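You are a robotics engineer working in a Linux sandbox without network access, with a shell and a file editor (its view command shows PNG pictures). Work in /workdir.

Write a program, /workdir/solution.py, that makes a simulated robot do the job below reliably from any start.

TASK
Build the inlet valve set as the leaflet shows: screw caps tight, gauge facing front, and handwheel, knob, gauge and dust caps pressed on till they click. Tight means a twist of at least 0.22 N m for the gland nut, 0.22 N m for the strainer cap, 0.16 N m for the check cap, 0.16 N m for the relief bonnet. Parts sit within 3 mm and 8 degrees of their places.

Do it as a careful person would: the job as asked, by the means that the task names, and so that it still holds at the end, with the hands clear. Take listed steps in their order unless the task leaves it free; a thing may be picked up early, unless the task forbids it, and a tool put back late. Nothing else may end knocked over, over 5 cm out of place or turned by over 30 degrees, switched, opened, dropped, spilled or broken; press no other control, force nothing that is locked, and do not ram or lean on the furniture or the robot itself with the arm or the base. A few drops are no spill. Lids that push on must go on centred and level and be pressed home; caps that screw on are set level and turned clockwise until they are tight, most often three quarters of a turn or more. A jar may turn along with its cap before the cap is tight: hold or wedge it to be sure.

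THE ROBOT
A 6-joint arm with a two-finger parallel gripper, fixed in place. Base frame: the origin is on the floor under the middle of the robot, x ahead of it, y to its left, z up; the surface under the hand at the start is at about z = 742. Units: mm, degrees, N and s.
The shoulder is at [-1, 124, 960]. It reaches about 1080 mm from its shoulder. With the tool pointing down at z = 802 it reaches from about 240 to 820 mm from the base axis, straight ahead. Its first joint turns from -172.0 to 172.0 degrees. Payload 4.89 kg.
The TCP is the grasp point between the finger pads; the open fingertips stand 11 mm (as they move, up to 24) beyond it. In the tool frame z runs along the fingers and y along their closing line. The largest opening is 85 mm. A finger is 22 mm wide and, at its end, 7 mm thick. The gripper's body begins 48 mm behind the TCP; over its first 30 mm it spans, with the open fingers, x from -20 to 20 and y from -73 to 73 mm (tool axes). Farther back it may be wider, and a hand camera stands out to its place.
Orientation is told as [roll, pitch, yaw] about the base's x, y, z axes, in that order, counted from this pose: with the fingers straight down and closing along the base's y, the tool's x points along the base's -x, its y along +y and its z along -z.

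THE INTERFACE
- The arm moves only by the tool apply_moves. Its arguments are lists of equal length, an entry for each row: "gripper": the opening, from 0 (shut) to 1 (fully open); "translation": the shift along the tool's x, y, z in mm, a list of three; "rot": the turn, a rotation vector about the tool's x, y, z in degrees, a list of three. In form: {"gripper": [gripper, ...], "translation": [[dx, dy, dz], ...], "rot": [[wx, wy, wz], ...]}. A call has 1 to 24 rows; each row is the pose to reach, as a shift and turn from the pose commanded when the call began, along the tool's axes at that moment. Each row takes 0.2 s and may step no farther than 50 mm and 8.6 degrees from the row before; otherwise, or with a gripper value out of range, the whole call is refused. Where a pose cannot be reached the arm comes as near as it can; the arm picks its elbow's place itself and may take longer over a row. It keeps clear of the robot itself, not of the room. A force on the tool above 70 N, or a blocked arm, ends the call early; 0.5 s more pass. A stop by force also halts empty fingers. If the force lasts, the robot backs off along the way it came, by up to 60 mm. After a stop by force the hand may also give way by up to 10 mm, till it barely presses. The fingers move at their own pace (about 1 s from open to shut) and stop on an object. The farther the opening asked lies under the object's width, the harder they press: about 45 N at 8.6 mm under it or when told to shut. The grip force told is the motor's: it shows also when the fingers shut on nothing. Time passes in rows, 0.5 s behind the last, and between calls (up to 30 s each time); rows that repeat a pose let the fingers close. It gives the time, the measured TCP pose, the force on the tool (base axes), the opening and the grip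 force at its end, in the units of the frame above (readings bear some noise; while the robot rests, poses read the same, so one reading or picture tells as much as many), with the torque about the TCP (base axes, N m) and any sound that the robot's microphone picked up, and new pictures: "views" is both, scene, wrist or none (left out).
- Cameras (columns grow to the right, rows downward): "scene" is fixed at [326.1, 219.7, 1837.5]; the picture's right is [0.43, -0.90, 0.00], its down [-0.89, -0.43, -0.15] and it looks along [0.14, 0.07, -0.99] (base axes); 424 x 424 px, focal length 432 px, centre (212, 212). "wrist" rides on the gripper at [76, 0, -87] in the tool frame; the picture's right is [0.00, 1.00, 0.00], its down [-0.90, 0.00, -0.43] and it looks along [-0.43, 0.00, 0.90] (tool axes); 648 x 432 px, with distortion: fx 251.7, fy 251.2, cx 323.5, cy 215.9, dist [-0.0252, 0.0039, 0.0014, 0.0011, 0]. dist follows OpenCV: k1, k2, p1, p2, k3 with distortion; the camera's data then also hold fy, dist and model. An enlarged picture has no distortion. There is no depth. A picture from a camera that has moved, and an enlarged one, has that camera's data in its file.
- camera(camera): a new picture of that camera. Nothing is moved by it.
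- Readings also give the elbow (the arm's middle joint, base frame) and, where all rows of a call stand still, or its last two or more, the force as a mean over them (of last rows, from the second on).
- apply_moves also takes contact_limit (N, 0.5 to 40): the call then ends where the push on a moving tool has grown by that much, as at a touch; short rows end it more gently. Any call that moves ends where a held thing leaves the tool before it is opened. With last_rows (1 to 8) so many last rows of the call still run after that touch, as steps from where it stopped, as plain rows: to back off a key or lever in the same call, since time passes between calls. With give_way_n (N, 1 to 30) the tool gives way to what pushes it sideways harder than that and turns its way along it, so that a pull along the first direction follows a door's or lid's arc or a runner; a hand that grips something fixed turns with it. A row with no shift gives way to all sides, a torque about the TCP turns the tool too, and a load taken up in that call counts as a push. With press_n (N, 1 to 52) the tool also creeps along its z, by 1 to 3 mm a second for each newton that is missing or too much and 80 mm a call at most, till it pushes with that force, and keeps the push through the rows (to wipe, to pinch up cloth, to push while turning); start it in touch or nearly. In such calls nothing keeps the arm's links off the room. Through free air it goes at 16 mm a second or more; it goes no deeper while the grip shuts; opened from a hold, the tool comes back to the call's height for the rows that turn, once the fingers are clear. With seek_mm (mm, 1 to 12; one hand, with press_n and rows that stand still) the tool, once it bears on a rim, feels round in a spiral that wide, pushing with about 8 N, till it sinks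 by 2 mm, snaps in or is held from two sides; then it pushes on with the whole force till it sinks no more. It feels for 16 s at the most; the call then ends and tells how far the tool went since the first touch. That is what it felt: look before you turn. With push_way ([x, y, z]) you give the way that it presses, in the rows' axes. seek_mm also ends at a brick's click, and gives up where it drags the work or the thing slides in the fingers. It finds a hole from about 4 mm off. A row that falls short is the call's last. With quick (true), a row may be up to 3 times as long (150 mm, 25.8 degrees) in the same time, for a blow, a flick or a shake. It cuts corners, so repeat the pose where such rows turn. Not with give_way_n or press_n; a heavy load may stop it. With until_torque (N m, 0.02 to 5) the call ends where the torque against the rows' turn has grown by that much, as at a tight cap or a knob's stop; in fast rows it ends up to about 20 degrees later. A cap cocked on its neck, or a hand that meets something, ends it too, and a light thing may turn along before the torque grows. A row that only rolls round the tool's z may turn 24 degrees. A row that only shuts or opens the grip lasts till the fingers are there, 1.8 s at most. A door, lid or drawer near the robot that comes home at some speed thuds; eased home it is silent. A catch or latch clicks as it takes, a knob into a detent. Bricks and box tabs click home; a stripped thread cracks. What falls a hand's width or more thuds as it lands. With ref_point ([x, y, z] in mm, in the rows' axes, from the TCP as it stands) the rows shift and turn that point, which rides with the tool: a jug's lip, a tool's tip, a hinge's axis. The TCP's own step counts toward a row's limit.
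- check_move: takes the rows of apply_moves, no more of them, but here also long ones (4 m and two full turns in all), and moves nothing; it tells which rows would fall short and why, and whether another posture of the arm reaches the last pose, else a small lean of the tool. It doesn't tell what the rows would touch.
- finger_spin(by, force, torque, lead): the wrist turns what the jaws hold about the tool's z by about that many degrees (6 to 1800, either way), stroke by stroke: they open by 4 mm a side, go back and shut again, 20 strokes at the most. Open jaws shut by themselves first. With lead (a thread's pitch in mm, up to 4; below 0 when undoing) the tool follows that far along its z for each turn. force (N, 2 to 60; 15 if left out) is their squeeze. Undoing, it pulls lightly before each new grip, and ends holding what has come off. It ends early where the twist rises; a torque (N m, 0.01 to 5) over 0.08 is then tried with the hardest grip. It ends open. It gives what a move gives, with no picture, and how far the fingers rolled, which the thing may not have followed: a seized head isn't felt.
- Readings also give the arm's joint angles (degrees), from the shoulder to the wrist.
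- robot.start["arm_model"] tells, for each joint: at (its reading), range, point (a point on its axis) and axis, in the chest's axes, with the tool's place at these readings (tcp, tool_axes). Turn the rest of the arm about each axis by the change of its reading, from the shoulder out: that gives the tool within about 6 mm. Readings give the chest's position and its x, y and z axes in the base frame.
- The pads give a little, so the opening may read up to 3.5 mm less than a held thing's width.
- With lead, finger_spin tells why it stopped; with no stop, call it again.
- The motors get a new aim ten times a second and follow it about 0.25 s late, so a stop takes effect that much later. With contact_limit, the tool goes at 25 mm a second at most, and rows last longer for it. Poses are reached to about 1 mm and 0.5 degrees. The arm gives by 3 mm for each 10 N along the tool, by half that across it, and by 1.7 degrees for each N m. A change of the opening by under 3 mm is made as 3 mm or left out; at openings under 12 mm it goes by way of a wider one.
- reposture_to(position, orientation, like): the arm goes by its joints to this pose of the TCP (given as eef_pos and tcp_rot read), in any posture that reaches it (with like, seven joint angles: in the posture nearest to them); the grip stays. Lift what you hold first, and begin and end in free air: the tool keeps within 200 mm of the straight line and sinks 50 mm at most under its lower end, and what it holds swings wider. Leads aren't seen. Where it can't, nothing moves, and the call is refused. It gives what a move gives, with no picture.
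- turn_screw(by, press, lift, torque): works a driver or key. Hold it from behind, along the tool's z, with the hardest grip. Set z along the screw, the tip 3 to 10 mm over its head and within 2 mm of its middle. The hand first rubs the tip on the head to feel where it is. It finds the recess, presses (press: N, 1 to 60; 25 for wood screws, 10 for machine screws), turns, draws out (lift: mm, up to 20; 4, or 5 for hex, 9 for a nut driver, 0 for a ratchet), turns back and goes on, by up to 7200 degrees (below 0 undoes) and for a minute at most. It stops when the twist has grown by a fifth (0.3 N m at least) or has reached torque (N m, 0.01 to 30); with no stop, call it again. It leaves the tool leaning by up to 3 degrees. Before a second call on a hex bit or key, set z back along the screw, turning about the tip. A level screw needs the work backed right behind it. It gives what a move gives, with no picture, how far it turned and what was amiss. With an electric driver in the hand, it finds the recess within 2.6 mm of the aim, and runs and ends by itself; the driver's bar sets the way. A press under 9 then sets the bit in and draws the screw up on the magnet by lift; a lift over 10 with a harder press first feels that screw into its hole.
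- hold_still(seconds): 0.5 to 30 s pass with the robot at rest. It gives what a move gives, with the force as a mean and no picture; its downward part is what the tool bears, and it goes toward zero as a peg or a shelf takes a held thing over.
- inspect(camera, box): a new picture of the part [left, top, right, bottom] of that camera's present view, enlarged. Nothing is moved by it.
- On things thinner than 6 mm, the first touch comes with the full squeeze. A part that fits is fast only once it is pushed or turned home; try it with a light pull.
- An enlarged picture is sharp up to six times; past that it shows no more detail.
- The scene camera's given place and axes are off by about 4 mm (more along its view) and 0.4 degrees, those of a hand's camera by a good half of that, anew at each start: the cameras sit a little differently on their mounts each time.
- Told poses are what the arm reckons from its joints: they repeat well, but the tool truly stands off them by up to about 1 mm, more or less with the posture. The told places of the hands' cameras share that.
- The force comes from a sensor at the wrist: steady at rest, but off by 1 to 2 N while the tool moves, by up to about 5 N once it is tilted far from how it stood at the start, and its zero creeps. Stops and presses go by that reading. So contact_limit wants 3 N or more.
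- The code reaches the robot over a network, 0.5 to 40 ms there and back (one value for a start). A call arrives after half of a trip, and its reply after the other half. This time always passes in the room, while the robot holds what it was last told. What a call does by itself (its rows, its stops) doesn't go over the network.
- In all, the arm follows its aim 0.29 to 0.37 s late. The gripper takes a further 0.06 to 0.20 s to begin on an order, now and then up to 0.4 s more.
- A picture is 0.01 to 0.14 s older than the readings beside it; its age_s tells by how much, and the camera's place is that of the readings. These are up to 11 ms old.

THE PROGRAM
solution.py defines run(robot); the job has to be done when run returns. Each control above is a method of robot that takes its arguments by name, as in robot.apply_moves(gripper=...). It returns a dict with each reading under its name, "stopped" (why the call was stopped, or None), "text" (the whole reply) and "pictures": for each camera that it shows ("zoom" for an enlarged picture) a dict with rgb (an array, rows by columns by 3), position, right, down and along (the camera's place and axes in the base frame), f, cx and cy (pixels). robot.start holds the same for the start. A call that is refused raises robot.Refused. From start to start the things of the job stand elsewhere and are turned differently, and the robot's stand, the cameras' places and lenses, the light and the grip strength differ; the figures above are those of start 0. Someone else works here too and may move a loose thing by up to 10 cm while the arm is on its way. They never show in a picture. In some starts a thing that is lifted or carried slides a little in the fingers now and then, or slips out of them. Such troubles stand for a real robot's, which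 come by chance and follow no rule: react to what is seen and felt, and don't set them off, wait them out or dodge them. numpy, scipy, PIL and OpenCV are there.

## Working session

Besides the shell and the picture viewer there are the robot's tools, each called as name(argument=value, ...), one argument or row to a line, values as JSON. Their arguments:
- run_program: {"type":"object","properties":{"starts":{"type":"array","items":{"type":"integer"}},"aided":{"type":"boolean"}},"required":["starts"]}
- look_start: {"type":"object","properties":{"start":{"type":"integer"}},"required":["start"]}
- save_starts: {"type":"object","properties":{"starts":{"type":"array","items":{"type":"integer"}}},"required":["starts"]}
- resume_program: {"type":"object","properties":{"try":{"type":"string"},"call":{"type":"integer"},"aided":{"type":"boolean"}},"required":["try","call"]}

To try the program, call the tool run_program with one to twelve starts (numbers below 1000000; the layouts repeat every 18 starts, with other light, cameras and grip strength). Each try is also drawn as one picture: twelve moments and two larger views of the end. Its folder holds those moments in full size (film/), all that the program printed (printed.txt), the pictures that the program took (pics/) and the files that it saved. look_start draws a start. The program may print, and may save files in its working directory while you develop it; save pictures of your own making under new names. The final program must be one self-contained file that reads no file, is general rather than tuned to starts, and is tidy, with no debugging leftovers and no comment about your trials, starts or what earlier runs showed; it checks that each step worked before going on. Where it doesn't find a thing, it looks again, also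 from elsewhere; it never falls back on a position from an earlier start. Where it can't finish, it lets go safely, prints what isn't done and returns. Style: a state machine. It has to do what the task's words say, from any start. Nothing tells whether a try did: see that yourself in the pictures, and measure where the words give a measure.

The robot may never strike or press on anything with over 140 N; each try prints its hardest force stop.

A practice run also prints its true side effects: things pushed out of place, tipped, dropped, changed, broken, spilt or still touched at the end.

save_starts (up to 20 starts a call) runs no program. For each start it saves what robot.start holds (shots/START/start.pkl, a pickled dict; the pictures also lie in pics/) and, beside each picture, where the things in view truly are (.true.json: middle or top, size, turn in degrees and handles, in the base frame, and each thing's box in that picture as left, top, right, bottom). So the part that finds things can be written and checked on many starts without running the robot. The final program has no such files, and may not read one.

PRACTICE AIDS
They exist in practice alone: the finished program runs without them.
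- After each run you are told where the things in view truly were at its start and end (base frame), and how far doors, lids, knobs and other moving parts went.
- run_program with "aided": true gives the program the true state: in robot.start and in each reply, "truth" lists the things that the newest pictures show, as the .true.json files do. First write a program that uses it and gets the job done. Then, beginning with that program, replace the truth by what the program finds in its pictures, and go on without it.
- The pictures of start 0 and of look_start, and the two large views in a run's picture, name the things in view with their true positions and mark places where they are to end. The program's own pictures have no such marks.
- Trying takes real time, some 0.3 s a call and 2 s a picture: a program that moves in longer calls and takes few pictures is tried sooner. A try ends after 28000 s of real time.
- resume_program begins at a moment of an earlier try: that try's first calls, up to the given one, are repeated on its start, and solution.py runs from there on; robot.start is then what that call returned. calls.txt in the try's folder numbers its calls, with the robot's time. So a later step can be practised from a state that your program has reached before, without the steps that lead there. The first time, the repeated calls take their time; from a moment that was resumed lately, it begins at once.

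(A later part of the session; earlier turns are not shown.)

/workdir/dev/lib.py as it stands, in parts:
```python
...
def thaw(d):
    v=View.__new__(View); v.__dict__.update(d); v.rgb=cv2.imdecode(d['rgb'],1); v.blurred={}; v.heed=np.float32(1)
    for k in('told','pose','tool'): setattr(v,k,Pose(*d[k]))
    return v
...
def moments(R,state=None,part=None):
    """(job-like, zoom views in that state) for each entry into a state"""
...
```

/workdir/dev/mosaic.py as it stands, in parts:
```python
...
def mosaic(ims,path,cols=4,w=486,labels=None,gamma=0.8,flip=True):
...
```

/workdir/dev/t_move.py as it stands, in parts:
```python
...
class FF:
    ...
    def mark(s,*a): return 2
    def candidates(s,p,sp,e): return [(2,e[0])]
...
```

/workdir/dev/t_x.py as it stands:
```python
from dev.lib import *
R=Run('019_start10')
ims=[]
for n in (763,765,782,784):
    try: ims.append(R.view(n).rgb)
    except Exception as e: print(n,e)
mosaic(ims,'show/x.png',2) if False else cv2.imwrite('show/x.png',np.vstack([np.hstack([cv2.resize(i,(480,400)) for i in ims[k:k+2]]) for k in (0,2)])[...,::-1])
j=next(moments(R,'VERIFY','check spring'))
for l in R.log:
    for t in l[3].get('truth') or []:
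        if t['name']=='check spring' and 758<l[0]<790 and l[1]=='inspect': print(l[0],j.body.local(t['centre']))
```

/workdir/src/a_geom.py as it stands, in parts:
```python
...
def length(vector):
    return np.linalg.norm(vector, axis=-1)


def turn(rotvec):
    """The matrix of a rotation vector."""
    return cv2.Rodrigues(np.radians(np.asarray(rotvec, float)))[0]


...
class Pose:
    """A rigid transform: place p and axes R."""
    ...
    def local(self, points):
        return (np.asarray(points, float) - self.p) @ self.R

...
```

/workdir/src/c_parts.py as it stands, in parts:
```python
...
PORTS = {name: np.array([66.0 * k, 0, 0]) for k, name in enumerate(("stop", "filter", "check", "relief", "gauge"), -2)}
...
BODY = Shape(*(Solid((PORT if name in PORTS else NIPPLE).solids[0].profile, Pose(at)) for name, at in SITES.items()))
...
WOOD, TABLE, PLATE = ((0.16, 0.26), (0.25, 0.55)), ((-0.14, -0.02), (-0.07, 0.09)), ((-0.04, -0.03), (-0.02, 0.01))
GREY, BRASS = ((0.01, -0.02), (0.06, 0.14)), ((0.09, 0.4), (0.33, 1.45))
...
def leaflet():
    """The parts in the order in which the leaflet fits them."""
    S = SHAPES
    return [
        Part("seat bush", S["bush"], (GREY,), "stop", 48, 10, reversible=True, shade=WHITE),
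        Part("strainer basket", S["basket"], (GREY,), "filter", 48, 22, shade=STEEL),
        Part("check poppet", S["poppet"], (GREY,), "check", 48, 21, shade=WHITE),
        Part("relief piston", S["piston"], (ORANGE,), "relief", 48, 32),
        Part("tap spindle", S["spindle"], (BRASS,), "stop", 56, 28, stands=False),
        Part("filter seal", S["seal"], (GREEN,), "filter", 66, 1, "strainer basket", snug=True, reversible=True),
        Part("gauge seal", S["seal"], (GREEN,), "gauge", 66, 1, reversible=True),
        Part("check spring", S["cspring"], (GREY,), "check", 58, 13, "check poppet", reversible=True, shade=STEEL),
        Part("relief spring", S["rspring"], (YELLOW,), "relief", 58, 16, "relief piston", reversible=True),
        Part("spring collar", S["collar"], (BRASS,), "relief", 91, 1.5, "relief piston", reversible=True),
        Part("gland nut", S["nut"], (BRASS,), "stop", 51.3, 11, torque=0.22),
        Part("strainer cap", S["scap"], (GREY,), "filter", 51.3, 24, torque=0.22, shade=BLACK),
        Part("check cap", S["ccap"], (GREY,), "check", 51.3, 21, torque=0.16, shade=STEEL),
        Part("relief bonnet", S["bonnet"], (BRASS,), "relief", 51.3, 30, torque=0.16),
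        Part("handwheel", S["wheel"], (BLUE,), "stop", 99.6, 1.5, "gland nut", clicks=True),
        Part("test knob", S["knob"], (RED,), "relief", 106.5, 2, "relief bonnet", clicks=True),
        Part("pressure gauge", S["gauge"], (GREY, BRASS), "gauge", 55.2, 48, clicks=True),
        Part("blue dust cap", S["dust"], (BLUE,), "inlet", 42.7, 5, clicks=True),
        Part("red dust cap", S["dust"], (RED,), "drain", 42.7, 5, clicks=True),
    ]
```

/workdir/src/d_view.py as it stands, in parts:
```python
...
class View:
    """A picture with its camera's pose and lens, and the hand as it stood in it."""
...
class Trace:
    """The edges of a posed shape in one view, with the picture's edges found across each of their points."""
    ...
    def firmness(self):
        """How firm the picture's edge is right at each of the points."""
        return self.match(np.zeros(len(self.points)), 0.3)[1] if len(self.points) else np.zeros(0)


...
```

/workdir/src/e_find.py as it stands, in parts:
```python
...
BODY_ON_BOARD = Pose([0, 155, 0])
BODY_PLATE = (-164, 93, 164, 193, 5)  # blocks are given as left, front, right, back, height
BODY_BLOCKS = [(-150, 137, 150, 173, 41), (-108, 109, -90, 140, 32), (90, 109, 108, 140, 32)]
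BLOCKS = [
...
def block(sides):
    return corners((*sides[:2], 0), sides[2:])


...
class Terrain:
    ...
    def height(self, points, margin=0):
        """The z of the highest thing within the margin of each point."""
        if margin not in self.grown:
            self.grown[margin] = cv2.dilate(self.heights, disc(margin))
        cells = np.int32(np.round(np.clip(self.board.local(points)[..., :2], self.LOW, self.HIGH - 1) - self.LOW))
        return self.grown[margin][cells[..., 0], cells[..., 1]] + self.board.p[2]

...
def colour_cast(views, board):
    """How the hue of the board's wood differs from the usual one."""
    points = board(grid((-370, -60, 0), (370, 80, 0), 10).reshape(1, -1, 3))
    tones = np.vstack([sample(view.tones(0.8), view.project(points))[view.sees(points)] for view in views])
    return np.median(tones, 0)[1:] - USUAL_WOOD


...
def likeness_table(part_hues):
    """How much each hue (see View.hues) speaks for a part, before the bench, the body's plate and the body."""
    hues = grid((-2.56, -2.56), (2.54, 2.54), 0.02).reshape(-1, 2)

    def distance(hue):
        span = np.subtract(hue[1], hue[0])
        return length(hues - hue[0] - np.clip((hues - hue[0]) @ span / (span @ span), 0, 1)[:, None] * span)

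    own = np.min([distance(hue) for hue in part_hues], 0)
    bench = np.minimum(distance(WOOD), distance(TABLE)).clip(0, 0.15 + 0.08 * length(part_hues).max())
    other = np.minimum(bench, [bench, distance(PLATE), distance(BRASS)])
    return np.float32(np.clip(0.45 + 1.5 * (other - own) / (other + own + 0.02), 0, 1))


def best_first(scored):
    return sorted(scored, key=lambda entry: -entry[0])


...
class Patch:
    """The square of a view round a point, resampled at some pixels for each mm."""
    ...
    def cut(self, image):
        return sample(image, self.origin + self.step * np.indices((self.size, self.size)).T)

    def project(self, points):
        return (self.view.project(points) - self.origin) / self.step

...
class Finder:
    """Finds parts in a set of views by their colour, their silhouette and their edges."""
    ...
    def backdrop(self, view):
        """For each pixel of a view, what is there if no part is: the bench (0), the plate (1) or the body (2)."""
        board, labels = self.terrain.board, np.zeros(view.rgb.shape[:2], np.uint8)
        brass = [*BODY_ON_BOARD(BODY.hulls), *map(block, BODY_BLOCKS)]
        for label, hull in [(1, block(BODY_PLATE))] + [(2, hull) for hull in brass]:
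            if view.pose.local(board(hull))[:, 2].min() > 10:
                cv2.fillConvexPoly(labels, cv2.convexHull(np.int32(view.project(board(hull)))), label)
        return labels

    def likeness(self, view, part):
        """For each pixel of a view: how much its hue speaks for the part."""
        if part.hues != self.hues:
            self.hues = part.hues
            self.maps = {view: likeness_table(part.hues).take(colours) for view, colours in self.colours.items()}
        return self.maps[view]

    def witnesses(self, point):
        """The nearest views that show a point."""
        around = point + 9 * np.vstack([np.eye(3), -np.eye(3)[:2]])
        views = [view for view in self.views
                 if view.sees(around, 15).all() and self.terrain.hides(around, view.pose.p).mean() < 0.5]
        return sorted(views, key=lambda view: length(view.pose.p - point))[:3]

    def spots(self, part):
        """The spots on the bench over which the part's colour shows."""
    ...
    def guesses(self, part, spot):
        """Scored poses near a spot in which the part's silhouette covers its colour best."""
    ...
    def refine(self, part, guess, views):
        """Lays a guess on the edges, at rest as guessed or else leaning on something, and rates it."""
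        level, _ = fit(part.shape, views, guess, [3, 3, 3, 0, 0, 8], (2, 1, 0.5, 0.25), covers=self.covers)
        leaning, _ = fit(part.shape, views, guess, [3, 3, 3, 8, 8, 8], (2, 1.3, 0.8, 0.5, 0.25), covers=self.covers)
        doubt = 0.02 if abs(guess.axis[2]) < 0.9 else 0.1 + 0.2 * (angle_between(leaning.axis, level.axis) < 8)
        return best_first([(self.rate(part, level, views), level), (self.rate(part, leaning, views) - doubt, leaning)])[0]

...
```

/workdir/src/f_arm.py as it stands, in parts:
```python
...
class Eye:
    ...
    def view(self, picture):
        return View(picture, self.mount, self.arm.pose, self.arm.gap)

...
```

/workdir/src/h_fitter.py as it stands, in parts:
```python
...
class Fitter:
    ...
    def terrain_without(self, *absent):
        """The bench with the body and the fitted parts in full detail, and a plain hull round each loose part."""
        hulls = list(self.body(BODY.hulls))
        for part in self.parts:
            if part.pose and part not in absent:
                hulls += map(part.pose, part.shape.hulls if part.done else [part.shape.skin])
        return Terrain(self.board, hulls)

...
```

```bash
cd /workdir && cat > dev/t_plate.py <<'E'
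from dev.lib import *
ims=[]
for run,name in (('019_start16','check spring'),('019_start17','strainer basket')):
    R=Run(run)
    for j in list(moments(R,'SURVEY',name))[:2]:
        V=[thaw(n[2]) for n in R.notes if n[0]=='pano' and j.n<n[1]<=j.n1]
        T=[t for l in R.log if j.n<l[0]<=j.n1 for t in l[3].get('truth') or [] if t['name']==name][-1]
        c=np.array(T['centre']); print(run,j.body.local(c),{k:v for k,v in T.items() if k!='centre'})
        loose=[p for p in j.parts if not p.done]
        F=Finder(V,j.terrain_without(*loose),colour_cast(V,j.board))
        sp=F.spots(j.part); print(' nearest spot',length(sp-c).argmin(),len(sp),length(sp-c).min())
        print(' guesses',[(round(s,2),j.body.local(p(j.part.shape.middle))) for s,p in F.guesses(j.part,np.array([*c[:2],F.terrain.height(c)]))])
        print(' direct',[(round(s,2),j.body.local(p(j.part.shape.middle))) for s,p in F.candidates(j.part,[np.array([*c[:2],F.terrain.height(c)])])[:2]])
        print(' all',[(round(s,2),j.body.local(p(j.part.shape.middle))) for s,p in F.candidates(j.part,sp)[:4]])
    for v in F.witnesses(c)[:3]:
        P=Patch(v,c,50,3); ims+=[P.cut(v.rgb),np.dstack([np.uint8(255*P.cut(F.likeness(v,j.part)))]*3)]
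mosaic(ims,'show/x.png',6,250,flip=False)
E
./py dev/t_plate.py
```

```text
019_start16 [  9.02 -40.5   11.33] {'name': 'check spring', 'size': [13.0, 13.0, 28.0], 'yaw': -56.0, 'tilt': 90, 'foot_top_z': [755.0, 773.0]}
 nearest spot 3 36 9.562935171748014
 guesses [(np.float64(0.47), array([ -4.33, -49.54,   7.7 ])), (np.float64(0.47), array([ 10.52, -39.18,   7.7 ])), (np.float64(0.31), array([ 11.08, -30.71,  10.75]))]
 direct [(np.float64(0.9), array([ -4.51, -49.58,   6.67])), (np.float64(0.81), array([ 10.22, -30.99,  11.02]))]
 all [(np.float64(1.01), array([-61.53, -48.3 ,   4.3 ])), (np.float64(0.91), array([ 60.73, -49.65,   6.88])), (np.float64(0.9), array([-128.93,  -49.16,    3.32])), (np.float64(0.88), array([131.93, -49.71,   6.84]))]
019_start16 [  9.02 -40.5   11.33] {'name': 'check spring', 'size': [13.0, 13.0, 28.0], 'yaw': -56.0, 'tilt': 90, 'foot_top_z': [755.0, 773.0]}
 nearest spot 7 36 9.562935171748014
 guesses [(np.float64(0.48), array([  2.82, -48.6 ,   7.7 ])), (np.float64(0.43), array([ 10.34, -42.  ,  11.7 ])), (np.float64(0.3), array([ -9.98, -49.17,  14.75]))]
 direct [(np.float64(0.83), array([  4.14, -49.75,   7.56])), (np.float64(0.8), array([-10.19, -49.44,  15.73]))]
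 all [(np.float64(1.0), array([-61.68, -48.26,   4.72])), (np.float64(0.94), array([357.5 ,  -3.7 ,  30.08])), (np.float64(0.92), array([-135.51,  -48.59,    5.04])), (np.float64(0.91), array([ 60.87, -49.88,   7.44]))]
019_start17 [-67.17 -40.61  22.23] {'name': 'strainer basket', 'size': [21.0, 21.0, 34.0], 'yaw': 22.0, 'tilt': 0, 'foot_top_z': [761.0, 795.0]}
 nearest spot 5 36 19.089502935189284
 guesses [(np.float64(0.42), array([-65.78, -46.1 ,  11.35])), (np.float64(0.42), array([-65.78, -46.1 ,  11.35])), (np.float64(0.35), array([-68.19, -42.33,  19.35])), (np.float64(0.35), array([-68.19, -42.33,  19.35]))]
 direct [(np.float64(0.78), array([-69.35, -41.48,  19.05])), (np.float64(0.77), array([-69.09, -41.48,  19.18]))]
 all [(np.float64(1.1), array([-138.91, -204.86,   17.26])), (np.float64(1.09), array([-138.92, -204.9 ,   17.26])), (np.float64(0.95), array([-138.88, -209.27,   10.56])), (np.float64(0.93), array([  0.88, -54.53,   3.08]))]
019_start17 [-67.17 -40.61  22.23] {'name': 'strainer basket', 'size': [21.0, 21.0, 34.0], 'yaw': 22.0, 'tilt': 0, 'foot_top_z': [761.0, 795.0]}
 nearest spot 4 36 18.413801533840743
 guesses [(np.float64(0.4), array([-64.76, -44.38,   7.35])), (np.float64(0.4), array([-64.76, -44.38,   7.35])), (np.float64(0.37), array([-67.17, -40.61,  15.35])), (np.float64(0.37), array([-67.17, -40.61,  15.35]))]
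 direct [(np.float64(0.92), array([-65.18, -44.91,   7.45])), (np.float64(0.9), array([-64.11, -44.9 ,   7.05]))]
 all [(np.float64(1.11), array([-139.25, -204.7 ,   18.04])), (np.float64(1.09), array([-139.23, -204.72,   18.15])), (np.float64(1.03), array([-138.69, -211.89,   10.34])), (np.float64(1.02), array([-139.39, -212.46,    9.1 ]))]
```

View /workdir/show/x.png

```text
The path /workdir/show/x.png does not exist. Please provide a valid path.
```

```bash
cd /workdir && ls -la show; cat show | head; mkdir -p /tmp/v; sed -i "s#show/x.png#/tmp/v/x.png#" dev/t_plate.py dev/t_x.py; ./py dev/t_plate.py >/dev/null
```

```text
-rwxr-xr-x 1 agent agent 203 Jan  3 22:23 show
#!/bin/bash
d=/workdir/runs/${1:-$(ls /workdir/runs|tail -1)}
sed "s/the force on the tool changed by as much as was asked.*/TOUCH/; s/[][,'{}]//g; s/  */ /g" $d/printed.txt | grep . | cut -c1-${2:-300}
```

View /tmp/v/x.png

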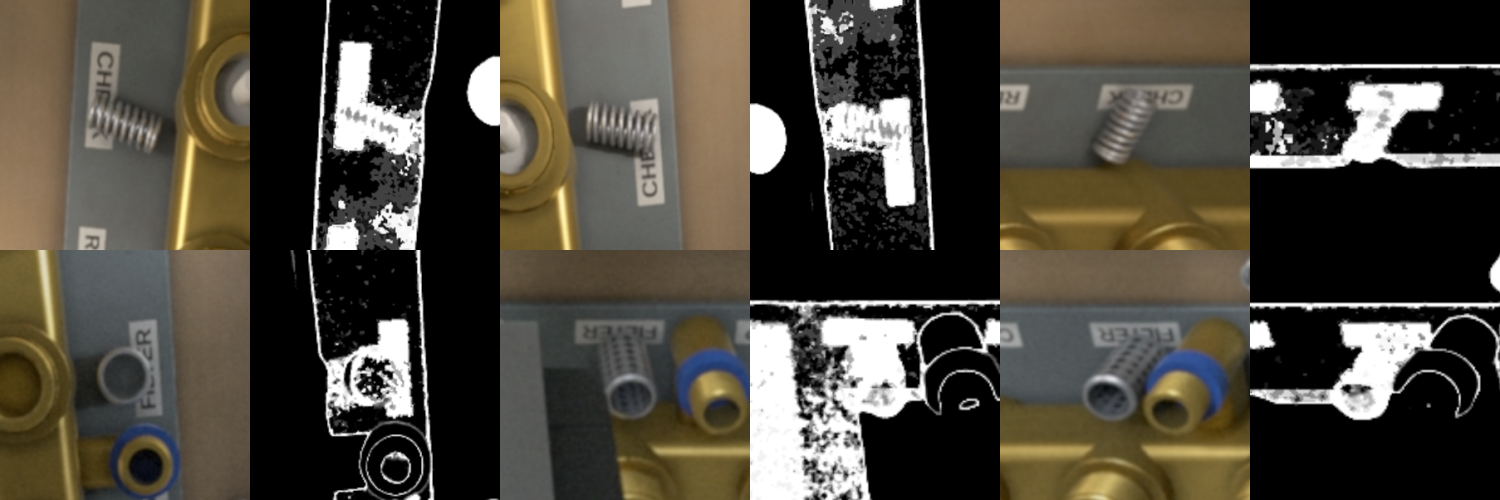

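```bash
cd /workdir && cp -r src /tmp/src_before_labels && cat > /tmp/e.py <<'E'
from dev.edit import *
sub('e_','''BODY_BLOCKS = [(-150''','''PLATE_LABELS = [(x - 23, 99, x + 23, 113, 6) for x, _, _ in PORTS.values()]
BODY_BLOCKS = [(-150''',
'''    """How much each hue (see View.hues) speaks for a part, before the bench, the body's plate and the body."""''',
'''    """How much each hue (see View.hues) speaks for a part, before each backdrop (see Finder.backdrop)."""''',
'''[bench, distance(PLATE), distance(BRASS)])''','''[bench, distance(PLATE), distance(GREY), distance(BRASS)])''',
'''what is there if no part is: the bench (0), the plate (1) or the body (2)."""
        board, labels = self.terrain.board, np.zeros(view.rgb.shape[:2], np.uint8)
        brass = [*BODY_ON_BOARD(BODY.hulls), *map(block, BODY_BLOCKS)]
        for label, hull in [(1, block(BODY_PLATE))] + [(2, hull) for hull in brass]:
            if view.pose.local(board(hull))[:, 2].min() > 10:
                cv2.fillConvexPoly(labels, cv2.convexHull(np.int32(view.project(board(hull)))), label)
        return labels
''','''what is there if no part is: bench (0), plate (1), label (2) or body (3)."""
        board, kinds = self.terrain.board, np.zeros(view.rgb.shape[:2], np.uint8)
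        brass = [*BODY_ON_BOARD(BODY.hulls), *map(block, BODY_BLOCKS)]
        for kind, hulls in enumerate(([block(BODY_PLATE)], map(block, PLATE_LABELS), brass), 1):
            for hull in map(board, hulls):
                if view.pose.local(hull)[:, 2].min() > 10:
                    cv2.fillConvexPoly(kinds, cv2.convexHull(np.int32(view.project(hull))), kind)
        return kinds
''')
sub('dev/t_plate.py',"    for v in F.witnesses(c)[:3]:","""        sh=j.part.shape; best=[]
        for yaw in range(0,180,10) if T['tilt'] else [0]:
            Rm=turn(yaw*Z)@turn(T['tilt']*X); best.append(F.refine(j.part,Pose(c-Rm@sh.middle,Rm),F.witnesses(c)))
        s,p=best_first(best)[0]; print(' true',s,j.body.local(p(sh.middle)),[(round(F.mark(j.part,p,v),2),round(Trace(v,sh,p,1.0,F.covers).firmness().mean(),2)) for v in F.witnesses(c)])
    for v in F.witnesses(c)[:3]:""")
E
./py /tmp/e.py; ./py dev/t_plate.py | sed 's/np.float64//g; s/array//g'
```

```text
019_start16 [  9.02 -40.5   11.33] {'name': 'check spring', 'size': [13.0, 13.0, 28.0], 'yaw': -56.0, 'tilt': 90, 'foot_top_z': [755.0, 773.0]}
 nearest spot 4 36 8.44390112376561
 guesses [((0.39), ([ 11.08, -30.71,  11.7 ])), ((0.36), ([ 11.08, -30.71,  10.75]))]
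 direct [((0.85), ([ 10.22, -30.99,  11.02])), ((0.58), ([ 12.56, -28.11,  10.58]))]
 all [((0.97), ([ -64.62, -399.69,   -5.67])), ((0.84), ([-272.27,  -10.65,   -2.7 ])), ((0.81), ([-278.36,  -17.73,    9.85])), ((0.8), ([361.08,  -0.86,  25.85]))]
 true 0.6006611574786828 [  8.09 -40.11  12.04] [((0.64), (0.24)), ((0.49), (0.15)), ((0.67), (0.1))]
019_start16 [  9.02 -40.5   11.33] {'name': 'check spring', 'size': [13.0, 13.0, 28.0], 'yaw': -56.0, 'tilt': 90, 'foot_top_z': [755.0, 773.0]}
 nearest spot 3 36 11.458577828579479
 guesses [((0.41), ([  9.57, -32.03,  11.7 ])), ((0.21), ([  9.57, -32.03,  14.75]))]
 direct [((0.66), ([  8.47, -30.8 ,  11.41]))]
 all [((1.11), ([-103.74,   33.64,   -0.75])), ((0.94), ([357.5 ,  -3.7 ,  30.08])), ((0.91), ([-501.81, -331.96,   -4.46])), ((0.89), ([-502.38, -365.51,   -5.53]))]
 true 0.643020995074553 [  8.58 -39.36  11.02] [((0.62), (0.2)), ((0.52), (0.15)), ((0.79), (0.14))]
019_start17 [-67.17 -40.61  22.23] {'name': 'strainer basket', 'size': [21.0, 21.0, 34.0], 'yaw': 22.0, 'tilt': 0, 'foot_top_z': [761.0, 795.0]}
 nearest spot 6 36 18.160424083370234
 guesses [((0.31), ([-66.14, -38.9 ,  22.  ])), ((0.31), ([-66.14, -38.9 ,  22.  ])), ((0.27), ([-60.33, -33.05,  15.35])), ((0.27), ([-60.33, -33.05,  15.35]))]
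 direct [((1.09), ([-67.69, -40.39,  22.8 ])), ((1.0), ([-67.67, -40.35,  22.76]))]
 all [((1.1), ([-138.91, -204.86,   17.26])), ((1.09), ([-138.92, -204.9 ,   17.26])), ((0.95), ([-138.88, -209.27,   10.56])), ((0.92), ([-139.26, -209.61,   10.11]))]
 true 1.0876663298367149 [-67.7  -40.41  22.84] [((0.96), (0.42)), ((1.25), (0.54)), ((1.05), (0.41))]
019_start17 [-67.17 -40.61  22.23] {'name': 'strainer basket', 'size': [21.0, 21.0, 34.0], 'yaw': 22.0, 'tilt': 0, 'foot_top_z': [761.0, 795.0]}
 nearest spot 6 36 18.160424083370234
 guesses [((0.33), ([-67.17, -40.61,  22.  ])), ((0.33), ([-67.17, -40.61,  22.  ])), ((0.3), ([-67.86, -37.87,  15.35])), ((0.3), ([-67.86, -37.87,  15.35]))]
 direct [((1.12), ([-67.77, -40.35,  23.41])), ((1.01), ([-67.69, -40.23,  23.18]))]
 all [((1.14), ([356.91,  -3.42,  38.68])), ((1.11), ([-139.25, -204.7 ,   18.04])), ((1.11), ([356.93,  -3.39,  39.  ])), ((1.09), ([-139.23, -204.72,   18.15]))]
 true 1.1212992136521276 [-67.77 -40.34  23.39] [((0.99), (0.5)), ((1.16), (0.5)), ((1.21), (0.47))]
```

View /tmp/v/x.png

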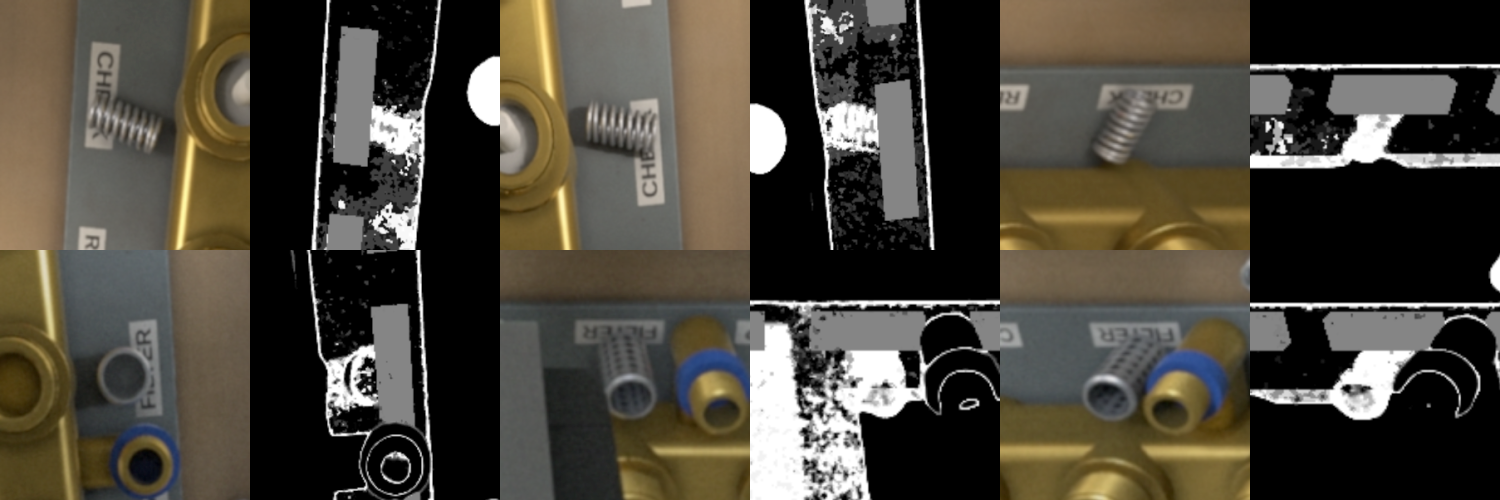

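```bash
cd /workdir && cat dev/t_ver.py | cut -c1-220; ./py dev/t_ver.py x "seat bush,strainer basket,check poppet,check spring,strainer cap,check cap,pressure gauge" 014_start2 014_start4 014_start11 014_start13 2>&1 | tail -20 | cut -c1-200; ./build
```

```text
from dev.lib import *
import os
out=[]; got=[]; op=Finder.presence
def np_(s,p,q): got.append(op(s,p,q)); return got[-1]
Finder.presence=np_
names=sys.argv[2].split(',')
for run in sys.argv[3:]:
    R=Run(run)
    for j in moments(R,'VERIFY'):
        if len(j.ns)!=2 or j.part.setbacks: continue
        later=[p for p in j.parts[j.parts.index(j.part)+1:] if p.site==j.part.site]
        j.part.pose=j.seat(j.part)
        for part,pos in [(j.part,1)]+[(p,0) for p in later[:1]]:
            j.part.done=not pos
            if not any(n in part.name for n in names): continue
            V=j.get(); seat=j.seat(part); T=j.terrain_without(part); stack=j.measure_stack(part,V,[(part.shape,seat)]); seat=Pose([*stack[0][1].p[:2],seat.p[2]],seat.R)
            got.clear(); Finder(V,T,j.cast,stack).on_site(part,seat,max(T.lift(seat(part.shape.bulk)),0))
            out.append((part.name,pos,got[0],max(got[1:])))
for n,q in sorted({o[:2] for o in out}): print(n,q,' '.join('%.0f/%.0f'%(100*o[2],100*o[3]) for o in out if o[:2]==(n,q)))
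check cap 0 0/6 4/4 -2/2 1/2
check cap 1 156/156 153/153 153/153
check poppet 1 160/160 154/155 157/158 154/155
check spring 0 4/19 11/30 1/13 15/37
check spring 1 82/83 77/77 80/81 82/74
pressure gauge 0 -26/-18 -10/3 -19/-7 -12/-0
pressure gauge 1 128/128 130/131 139/139 134/134
seat bush 1 126/126 135/135
strainer basket 1 109/109 100/100 115/115 104/104
strainer cap 0 -11/-8 -0/0 6/10 6/11 -17/-16 -2/-4
strainer cap 1 143/143 128/128 143/143 140/140
```

run_program(
  starts=[108,109,111,114,115,117,118,124],
)

```text
start 108: the program ran to its end; ended at 1470 s after 707 calls; force stops 0; side effects: none; picture: runs/021_start108/film.png
truly, at the start (base frame, mm): seat bush middle [219.0, 510.0, 750.0], turned 3.0 degrees; tap spindle middle [367.0, 259.0, 751.0], turned 106.0 degrees; strainer basket middle [570.0, 296.0, 771.0], turned -130.0 degrees; fibre seal middle [449.0, 363.0, 765.0], turned -56.0 degrees; fibre seal middle [561.0, 197.0, 765.0], turned -56.0 degrees; check poppet middle [415.0, 508.0, 771.0], turned -102.0 degrees; check spring middle [637.0, 530.0, 768.0], turned -78.0 degrees; relief piston middle [615.0, -91.0, 750.0], turned 83.0 degrees; relief spring middle [529.0, 145.0, 770.0], turned -175.0 degrees; spring collar middle [744.0, 194.0, 767.0], turned -56.0 degrees; gland nut middle [379.0, 392.0, 768.0], turned -17.0 degrees; tap handwheel middle [436.0, 650.0, 761.0], turned -56.0 degrees; strainer cap middle [476.0, 592.0, 772.0], turned -56.0 degrees; check cap middle [518.0, 257.0, 773.0], turned -55.0 degrees; relief bonnet middle [571.0, -65.0, 760.0], turned 126.0 degrees; test knob middle [698.0, -6.0, 762.0], turned -56.0 degrees
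truly, at the end (base frame, mm): fibre seal middle [708.0, 257.0, 822.0], turned -56.0 degrees; gland nut middle [560.0, 477.0, 820.0], turned -35.0 degrees; tap handwheel middle [560.0, 476.0, 861.0], turned -56.0 degrees; strainer cap middle [597.0, 422.0, 824.0], turned -58.0 degrees; check cap middle [634.0, 367.0, 825.0], turned -49.0 degrees; relief bonnet middle [671.0, 312.0, 837.0], turned 49.0 degrees; test knob middle [671.0, 312.0, 869.0], turned -56.0 degrees; pressure gauge middle [708.0, 258.0, 850.0], turned -56.0 degrees; dust cap middle [541.0, 423.0, 805.0], turned -41.0 degrees; dust cap middle [651.0, 259.0, 805.0], turned -48.0 degrees; valve body middle [624.0, 360.0, 787.0], turned -56.0 degrees; valve kit board middle [584.0, 333.0, 757.0], turned -56.0 degrees; valve set leaflet middle [841.0, 466.0, 875.0], turned -53.0 degrees
check poppet, PICK: the part has moved
The valve set is built.

start 109: the program ran to its end; ended at 1275 s after 615 calls; force stops 0; side effects: none; picture: runs/021_start109/film.png
truly, at the start (base frame, mm): seat bush middle [492.0, 191.0, 752.0], turned -60.0 degrees; tap spindle middle [451.0, 299.0, 770.0], turned 68.0 degrees; strainer basket middle [464.0, 362.0, 761.0], turned -48.0 degrees; fibre seal middle [505.0, 282.0, 755.0], turned -53.0 degrees; fibre seal middle [624.0, 122.0, 755.0], turned -53.0 degrees; check poppet middle [459.0, 254.0, 761.0], turned -116.0 degrees; check spring middle [654.0, 473.0, 758.0], turned -77.0 degrees; relief piston middle [593.0, 158.0, 770.0], turned -129.0 degrees; relief spring middle [553.0, 124.0, 760.0], turned -80.0 degrees; spring collar middle [807.0, 127.0, 757.0], turned -53.0 degrees; gland nut middle [319.0, 465.0, 758.0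], turned -95.0 degrees; tap handwheel middle [478.0, 568.0, 751.0], turned -53.0 degrees; strainer cap middle [520.0, 512.0, 762.0], turned -53.0 degrees; check cap middle [539.0, 219.0, 763.0], turned -130.0 degrees; relief bonnet middle [596.0, -139.0, 750.0], turned -70.0 degrees; test knob middle [771.0, -75.0, 752.0], turned -53.0 degrees
truly, at the end (base frame, mm): fibre seal middle [768.0, 189.0, 812.0], turned -53.0 degrees; gland nut middle [610.0, 400.0, 810.0], turned -103.0 degrees; tap handwheel middle [611.0, 400.0, 851.0], turned -53.0 degrees; strainer cap middle [650.0, 348.0, 814.0], turned -57.0 degrees; check cap middle [689.0, 295.0, 815.0], turned -130.0 degrees; relief bonnet middle [729.0, 242.0, 827.0], turned -63.0 degrees; test knob middle [729.0, 242.0, 859.0], turned -53.0 degrees; pressure gauge middle [768.0, 189.0, 840.0], turned -53.0 degrees; dust cap middle [593.0, 347.0, 795.0], turned 99.0 degrees; dust cap middle [712.0, 188.0, 795.0], turned 170.0 degrees; valve body middle [680.0, 287.0, 777.0], turned -53.0 degrees; valve kit board middle [641.0, 259.0, 747.0], turned -53.0 degrees; valve set leaflet middle [861.0, 472.0, 865.0], turned -56.0 degrees
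The valve set is built.

start 111: the program ran to its end; ended at 1466 s after 728 calls; force stops 0; side effects: none; picture: runs/021_start111/film.png
truly, at the start (base frame, mm): seat bush middle [315.0, 571.0, 741.0], turned -70.0 degrees; tap spindle middle [398.0, 381.0, 741.0], turned -71.0 degrees; strainer basket middle [767.0, 465.0, 762.0], turned 133.0 degrees; fibre seal middle [545.0, 395.0, 756.0], turned -54.0 degrees; fibre seal middle [663.0, 233.0, 756.0], turned -54.0 degrees; check poppet middle [499.0, 359.0, 762.0], turned 123.0 degrees; check spring middle [708.0, 559.0, 759.0], turned 99.0 degrees; relief piston middle [800.0, 176.0, 771.0], turned 61.0 degrees; relief spring middle [847.0, 135.0, 761.0], turned 95.0 degrees; spring collar middle [846.0, 237.0, 758.0], turned -54.0 degrees; gland nut middle [372.0, 478.0, 747.0], turned -70.0 degrees; tap handwheel middle [521.0, 681.0, 752.0], turned -54.0 degrees; strainer cap middle [563.0, 625.0, 763.0], turned -54.0 degrees; check cap middle [604.0, 314.0, 764.0], turned -54.0 degrees; relief bonnet middle [745.0, 219.0, 762.0], turned 22.0 degrees; test knob middle [807.0, 36.0, 753.0], turned -54.0 degrees
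truly, at the end (base frame, mm): fibre seal middle [808.0, 299.0, 814.0], turned -55.0 degrees; gland nut middle [652.0, 512.0, 811.0], turned -78.0 degrees; tap handwheel middle [653.0, 512.0, 852.0], turned -53.0 degrees; strainer cap middle [691.0, 459.0, 815.0], turned -57.0 degrees; check cap middle [730.0, 406.0, 816.0], turned -34.0 degrees; relief bonnet middle [769.0, 352.0, 828.0], turned 175.0 degrees; test knob middle [769.0, 352.0, 860.0], turned -54.0 degrees; pressure gauge middle [808.0, 299.0, 841.0], turned -54.0 degrees; dust cap middle [634.0, 459.0, 796.0], turned -39.0 degrees; dust cap middle [751.0, 299.0, 796.0], turned -54.0 degrees; valve body middle [720.0, 399.0, 778.0], turned -54.0 degrees; valve kit board middle [681.0, 370.0, 748.0], turned -54.0 degrees; valve set leaflet middle [898.0, 600.0, 866.0], turned -52.0 degrees
tap spindle, INSERT: the part slipped out of the fingers
check cap, INSERT: the part slipped out of the fingers
The valve set is built.

start 114: the program ran to its end; ended at 1413 s after 672 calls; force stops 0; side effects: none; picture: runs/021_start114/film.png
truly, at the start (base frame, mm): seat bush middle [244.0, 425.0, 766.0], turned -113.0 degrees; tap spindle middle [210.0, 456.0, 784.0], turned -160.0 degrees; strainer basket middle [451.0, 609.0, 775.0], turned 10.0 degrees; fibre seal middle [279.0, 465.0, 770.0], turned -38.0 degrees; fibre seal middle [436.0, 341.0, 770.0], turned -38.0 degrees; check poppet middle [99.0, 543.0, 775.0], turned 74.0 degrees; check spring middle [491.0, 600.0, 772.0], turned -61.0 degrees; relief piston middle [429.0, 228.0, 772.0], turned 170.0 degrees; relief spring middle [380.0, 270.0, 763.0], turned -8.0 degrees; spring collar middle [611.0, 393.0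, 771.0], turned -38.0 degrees; gland nut middle [77.0, 640.0, 772.0], turned 66.0 degrees; tap handwheel middle [181.0, 735.0, 765.0], turned -38.0 degrees; strainer cap middle [235.0, 691.0, 777.0], turned -38.0 degrees; check cap middle [308.0, 419.0, 777.0], turned -133.0 degrees; relief bonnet middle [691.0, 261.0, 776.0], turned -5.0 degrees; test knob middle [642.0, 176.0, 766.0], turned -118.0 degrees
truly, at the end (base frame, mm): fibre seal middle [557.0, 443.0, 827.0], turned -38.0 degrees; gland nut middle [351.0, 607.0, 824.0], turned 59.0 degrees; tap handwheel middle [351.0, 607.0, 865.0], turned -38.0 degrees; strainer cap middle [403.0, 566.0, 828.0], turned -35.0 degrees; check cap middle [454.0, 525.0, 829.0], turned -139.0 degrees; relief bonnet middle [506.0, 484.0, 842.0], turned 143.0 degrees; test knob middle [506.0, 484.0, 873.0], turned -118.0 degrees; pressure gauge middle [558.0, 443.0, 854.0], turned -38.0 degrees; dust cap middle [348.0, 550.0, 809.0], turned -23.0 degrees; dust cap middle [503.0, 427.0, 809.0], turned -38.0 degrees; valve body middle [447.0, 515.0, 791.0], turned -38.0 degrees; valve kit board middle [417.0, 477.0, 761.0], turned -38.0 degrees; valve set leaflet middle [703.0, 663.0, 879.0], turned -42.0 degrees
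check cap, LOCATE: the part isn't where it was last seen
The valve set is built.

start 115: the program ran to its end; ended at 1259 s after 590 calls; force stops 0; side effects: none; picture: runs/021_start115/film.png
truly, at the start (base frame, mm): seat bush middle [101.0, 478.0, 763.0], turned 44.0 degrees; tap spindle middle [90.0, 632.0, 781.0], turned -60.0 degrees; strainer basket middle [333.0, 409.0, 772.0], turned -131.0 degrees; fibre seal middle [260.0, 406.0, 767.0], turned -40.0 degrees; fibre seal middle [413.0, 276.0, 767.0], turned -40.0 degrees; check poppet middle [172.0, 350.0, 760.0], turned 159.0 degrees; check spring middle [224.0, 519.0, 769.0], turned 142.0 degrees; relief piston middle [420.0, 329.0, 781.0], turned 132.0 degrees; relief spring middle [467.0, 189.0, 772.0], turned -161.0 degrees; spring collar middle [590.0, 323.0, 768.0], turned -40.0 degrees; gland nut middle [156.0, 531.0, 770.0], turned -159.0 degrees; tap handwheel middle [171.0, 679.0, 762.0], turned -40.0 degrees; strainer cap middle [231.0, 612.0, 774.0], turned -82.0 degrees; check cap middle [321.0, 345.0, 775.0], turned 125.0 degrees; relief bonnet middle [602.0, 265.0, 773.0], turned 68.0 degrees; test knob middle [599.0, 118.0, 763.0], turned -40.0 degrees
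truly, at the end (base frame, mm): fibre seal middle [538.0, 374.0, 824.0], turned -40.0 degrees; gland nut middle [337.0, 545.0, 821.0], turned -172.0 degrees; tap handwheel middle [336.0, 545.0, 862.0], turned -41.0 degrees; strainer cap middle [387.0, 502.0, 826.0], turned -83.0 degrees; check cap middle [437.0, 460.0, 827.0], turned 133.0 degrees; relief bonnet middle [488.0, 417.0, 839.0], turned 154.0 degrees; test knob middle [488.0, 417.0, 870.0], turned -40.0 degrees; pressure gauge middle [538.0, 374.0, 851.0], turned -41.0 degrees; dust cap middle [332.0, 489.0, 806.0], turned 128.0 degrees; dust cap middle [483.0, 361.0, 806.0], turned 52.0 degrees; valve body middle [429.0, 450.0, 788.0], turned -40.0 degrees; valve kit board middle [398.0, 414.0, 758.0], turned -40.0 degrees; valve set leaflet middle [684.0, 609.0, 876.0], turned -39.0 degrees
The valve set is built.

start 117: the program ran to its end; ended at 1276 s after 603 calls; force stops 0; side effects: none; picture: runs/021_start117/film.png
truly, at the start (base frame, mm): seat bush middle [410.0, 366.0, 768.0], turned -10.0 degrees; tap spindle middle [369.0, 401.0, 786.0], turned 128.0 degrees; strainer basket middle [759.0, 366.0, 777.0], turned 89.0 degrees; fibre seal middle [498.0, 335.0, 771.0], turned -54.0 degrees; fibre seal middle [614.0, 172.0, 771.0], turned -54.0 degrees; check poppet middle [475.0, 508.0, 777.0], turned -70.0 degrees; check spring middle [613.0, 276.0, 774.0], turned -144.0 degrees; relief piston middle [747.0, 113.0, 786.0], turned -62.0 degrees; relief spring middle [646.0, 232.0, 776.0], turned -70.0 degrees; spring collar middle [798.0, 174.0, 773.0], turned -54.0 degrees; gland nut middle [414.0, 508.0, 774.0], turned -60.0 degrees; tap handwheel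 middle [458.0, 627.0, 767.0], turned -176.0 degrees; strainer cap middle [518.0, 564.0, 778.0], turned -54.0 degrees; check cap middle [556.0, 254.0, 779.0], turned -54.0 degrees; relief bonnet middle [662.0, 18.0, 777.0], turned 47.0 degrees; test knob middle [757.0, -27.0, 768.0], turned -54.0 degrees
truly, at the end (base frame, mm): fibre seal middle [759.0, 237.0, 828.0], turned -54.0 degrees; gland nut middle [606.0, 452.0, 825.0], turned -70.0 degrees; tap handwheel middle [606.0, 452.0, 867.0], turned -175.0 degrees; strainer cap middle [644.0, 398.0, 830.0], turned -58.0 degrees; check cap middle [683.0, 344.0, 831.0], turned -49.0 degrees; relief bonnet middle [721.0, 291.0, 843.0], turned -68.0 degrees; test knob middle [721.0, 291.0, 874.0], turned -55.0 degrees; pressure gauge middle [760.0, 237.0, 855.0], turned -54.0 degrees; dust cap middle [588.0, 398.0, 811.0], turned -79.0 degrees; dust cap middle [703.0, 237.0, 811.0], turned -54.0 degrees; valve body middle [673.0, 337.0, 793.0], turned -54.0 degrees; valve kit board middle [634.0, 309.0, 763.0], turned -54.0 degrees; valve set leaflet middle [964.0, 403.0, 880.0], turned -50.0 degrees
The valve set is built.

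start 118: the program ran to its end; ended at 1470 s after 673 calls; force stops 0; side effects: none; picture: runs/021_start118/film.png
truly, at the start (base frame, mm): seat bush middle [317.0, 490.0, 768.0], turned 161.0 degrees; tap spindle middle [409.0, 346.0, 774.0], turned 45.0 degrees; strainer basket middle [462.0, 442.0, 777.0], turned 149.0 degrees; fibre seal middle [522.0, 343.0, 772.0], turned -48.0 degrees; fibre seal middle [657.0, 195.0, 772.0], turned -48.0 degrees; check poppet middle [382.0, 509.0, 777.0], turned -67.0 degrees; check spring middle [623.0, 324.0, 774.0], turned -140.0 degrees; relief piston middle [636.0, 125.0, 786.0], turned 51.0 degrees; relief spring middle [694.0, 10.0, 765.0], turned -143.0 degrees; spring collar middle [839.0, 219.0, 773.0], turned -48.0 degrees; gland nut middle [360.0, 435.0, 775.0], turned -97.0 degrees; tap handwheel middle [467.0, 625.0, 767.0], turned -48.0 degrees; strainer cap middle [514.0, 573.0, 779.0], turned -48.0 degrees; check cap middle [589.0, 269.0, 780.0], turned -48.0 degrees; relief bonnet middle [725.0, 189.0, 778.0], turned 46.0 degrees; test knob middle [821.0, 34.0, 768.0], turned 34.0 degrees
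truly, at the end (base frame, mm): fibre seal middle [793.0, 275.0, 829.0], turned -18.0 degrees; gland nut middle [615.0, 471.0, 826.0], turned -117.0 degrees; tap handwheel middle [616.0, 471.0, 867.0], turned -47.0 degrees; strainer cap middle [660.0, 422.0, 831.0], turned -51.0 degrees; check cap middle [704.0, 374.0, 832.0], turned -38.0 degrees; relief bonnet middle [749.0, 325.0, 844.0], turned -113.0 degrees; test knob middle [749.0, 325.0, 875.0], turned 64.0 degrees; pressure gauge middle [793.0, 276.0, 856.0], turned -48.0 degrees; dust cap middle [604.0, 416.0, 812.0], turned -32.0 degrees; dust cap middle [737.0, 269.0, 812.0], turned -48.0 degrees; valve body middle [696.0, 366.0, 793.0], turned -48.0 degrees; valve kit board middle [660.0, 333.0, 763.0], turned -48.0 degrees; valve set leaflet middle [894.0, 505.0, 881.0], turned -50.0 degrees
relief bonnet, INSERT: the part doesn't go in
relief bonnet, INSERT: the part doesn't go in
relief bonnet, INSERT: the part doesn't go in
relief bonnet, INSERT: the part doesn't go in
relief bonnet, PICK: the part is stuck
The valve set is built.

start 124: the program ran to its end; ended at 1586 s after 747 calls; force stops 0; side effects: none; picture: runs/021_start124/film.png
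truly, at the start (base frame, mm): seat bush middle [268.0, 464.0, 757.0], turned 142.0 degrees; tap spindle middle [325.0, 664.0, 787.0], turned 87.0 degrees; strainer basket middle [505.0, 691.0, 778.0], turned -18.0 degrees; fibre seal middle [419.0, 454.0, 773.0], turned -41.0 degrees; fibre seal middle [569.0, 322.0, 773.0], turned -41.0 degrees; check poppet middle [189.0, 645.0, 766.0], turned -117.0 degrees; check spring middle [462.0, 682.0, 775.0], turned -48.0 degrees; relief piston middle [466.0, 299.0, 775.0], turned 132.0 degrees; relief spring middle [726.0, 99.0, 778.0], turned -164.0 degrees; spring collar middle [747.0, 365.0, 774.0], turned -41.0 degrees; gland nut middle [226.0, 582.0, 776.0], turned 79.0 degrees; tap handwheel middle [334.0, 728.0, 768.0], turned -41.0 degrees; strainer cap middle [386.0, 682.0, 780.0], turned -41.0 degrees; check cap middle [504.0, 369.0, 781.0], turned -131.0 degrees; relief bonnet middle [565.0, 125.0, 767.0], turned 61.0 degrees; test knob middle [753.0, 160.0, 769.0], turned -41.0 degrees
truly, at the end (base frame, mm): fibre seal middle [696.0, 417.0, 830.0], turned -41.0 degrees; gland nut middle [497.0, 592.0, 827.0], turned 68.0 degrees; tap handwheel middle [498.0, 592.0, 868.0], turned -41.0 degrees; strainer cap middle [547.0, 548.0, 832.0], turned -44.0 degrees; check cap middle [597.0, 505.0, 833.0], turned -125.0 degrees; relief bonnet middle [646.0, 461.0, 845.0], turned 172.0 degrees; test knob middle [646.0, 461.0, 876.0], turned -41.0 degrees; pressure gauge middle [696.0, 418.0, 857.0], turned -41.0 degrees; dust cap middle [492.0, 536.0, 812.0], turned -122.0 degrees; dust cap middle [641.0, 405.0, 812.0], turned -41.0 degrees; valve body middle [589.0, 496.0, 794.0], turned -41.0 degrees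; valve kit board middle [557.0, 459.0, 764.0], turned -41.0 degrees; valve set leaflet middle [810.0, 655.0, 882.0], turned -50.0 degrees
seat bush, PICK: the part has moved
relief spring, INSERT: the part slipped out of the fingers
gland nut, INSERT: the part doesn't go in
The valve set is built.
```

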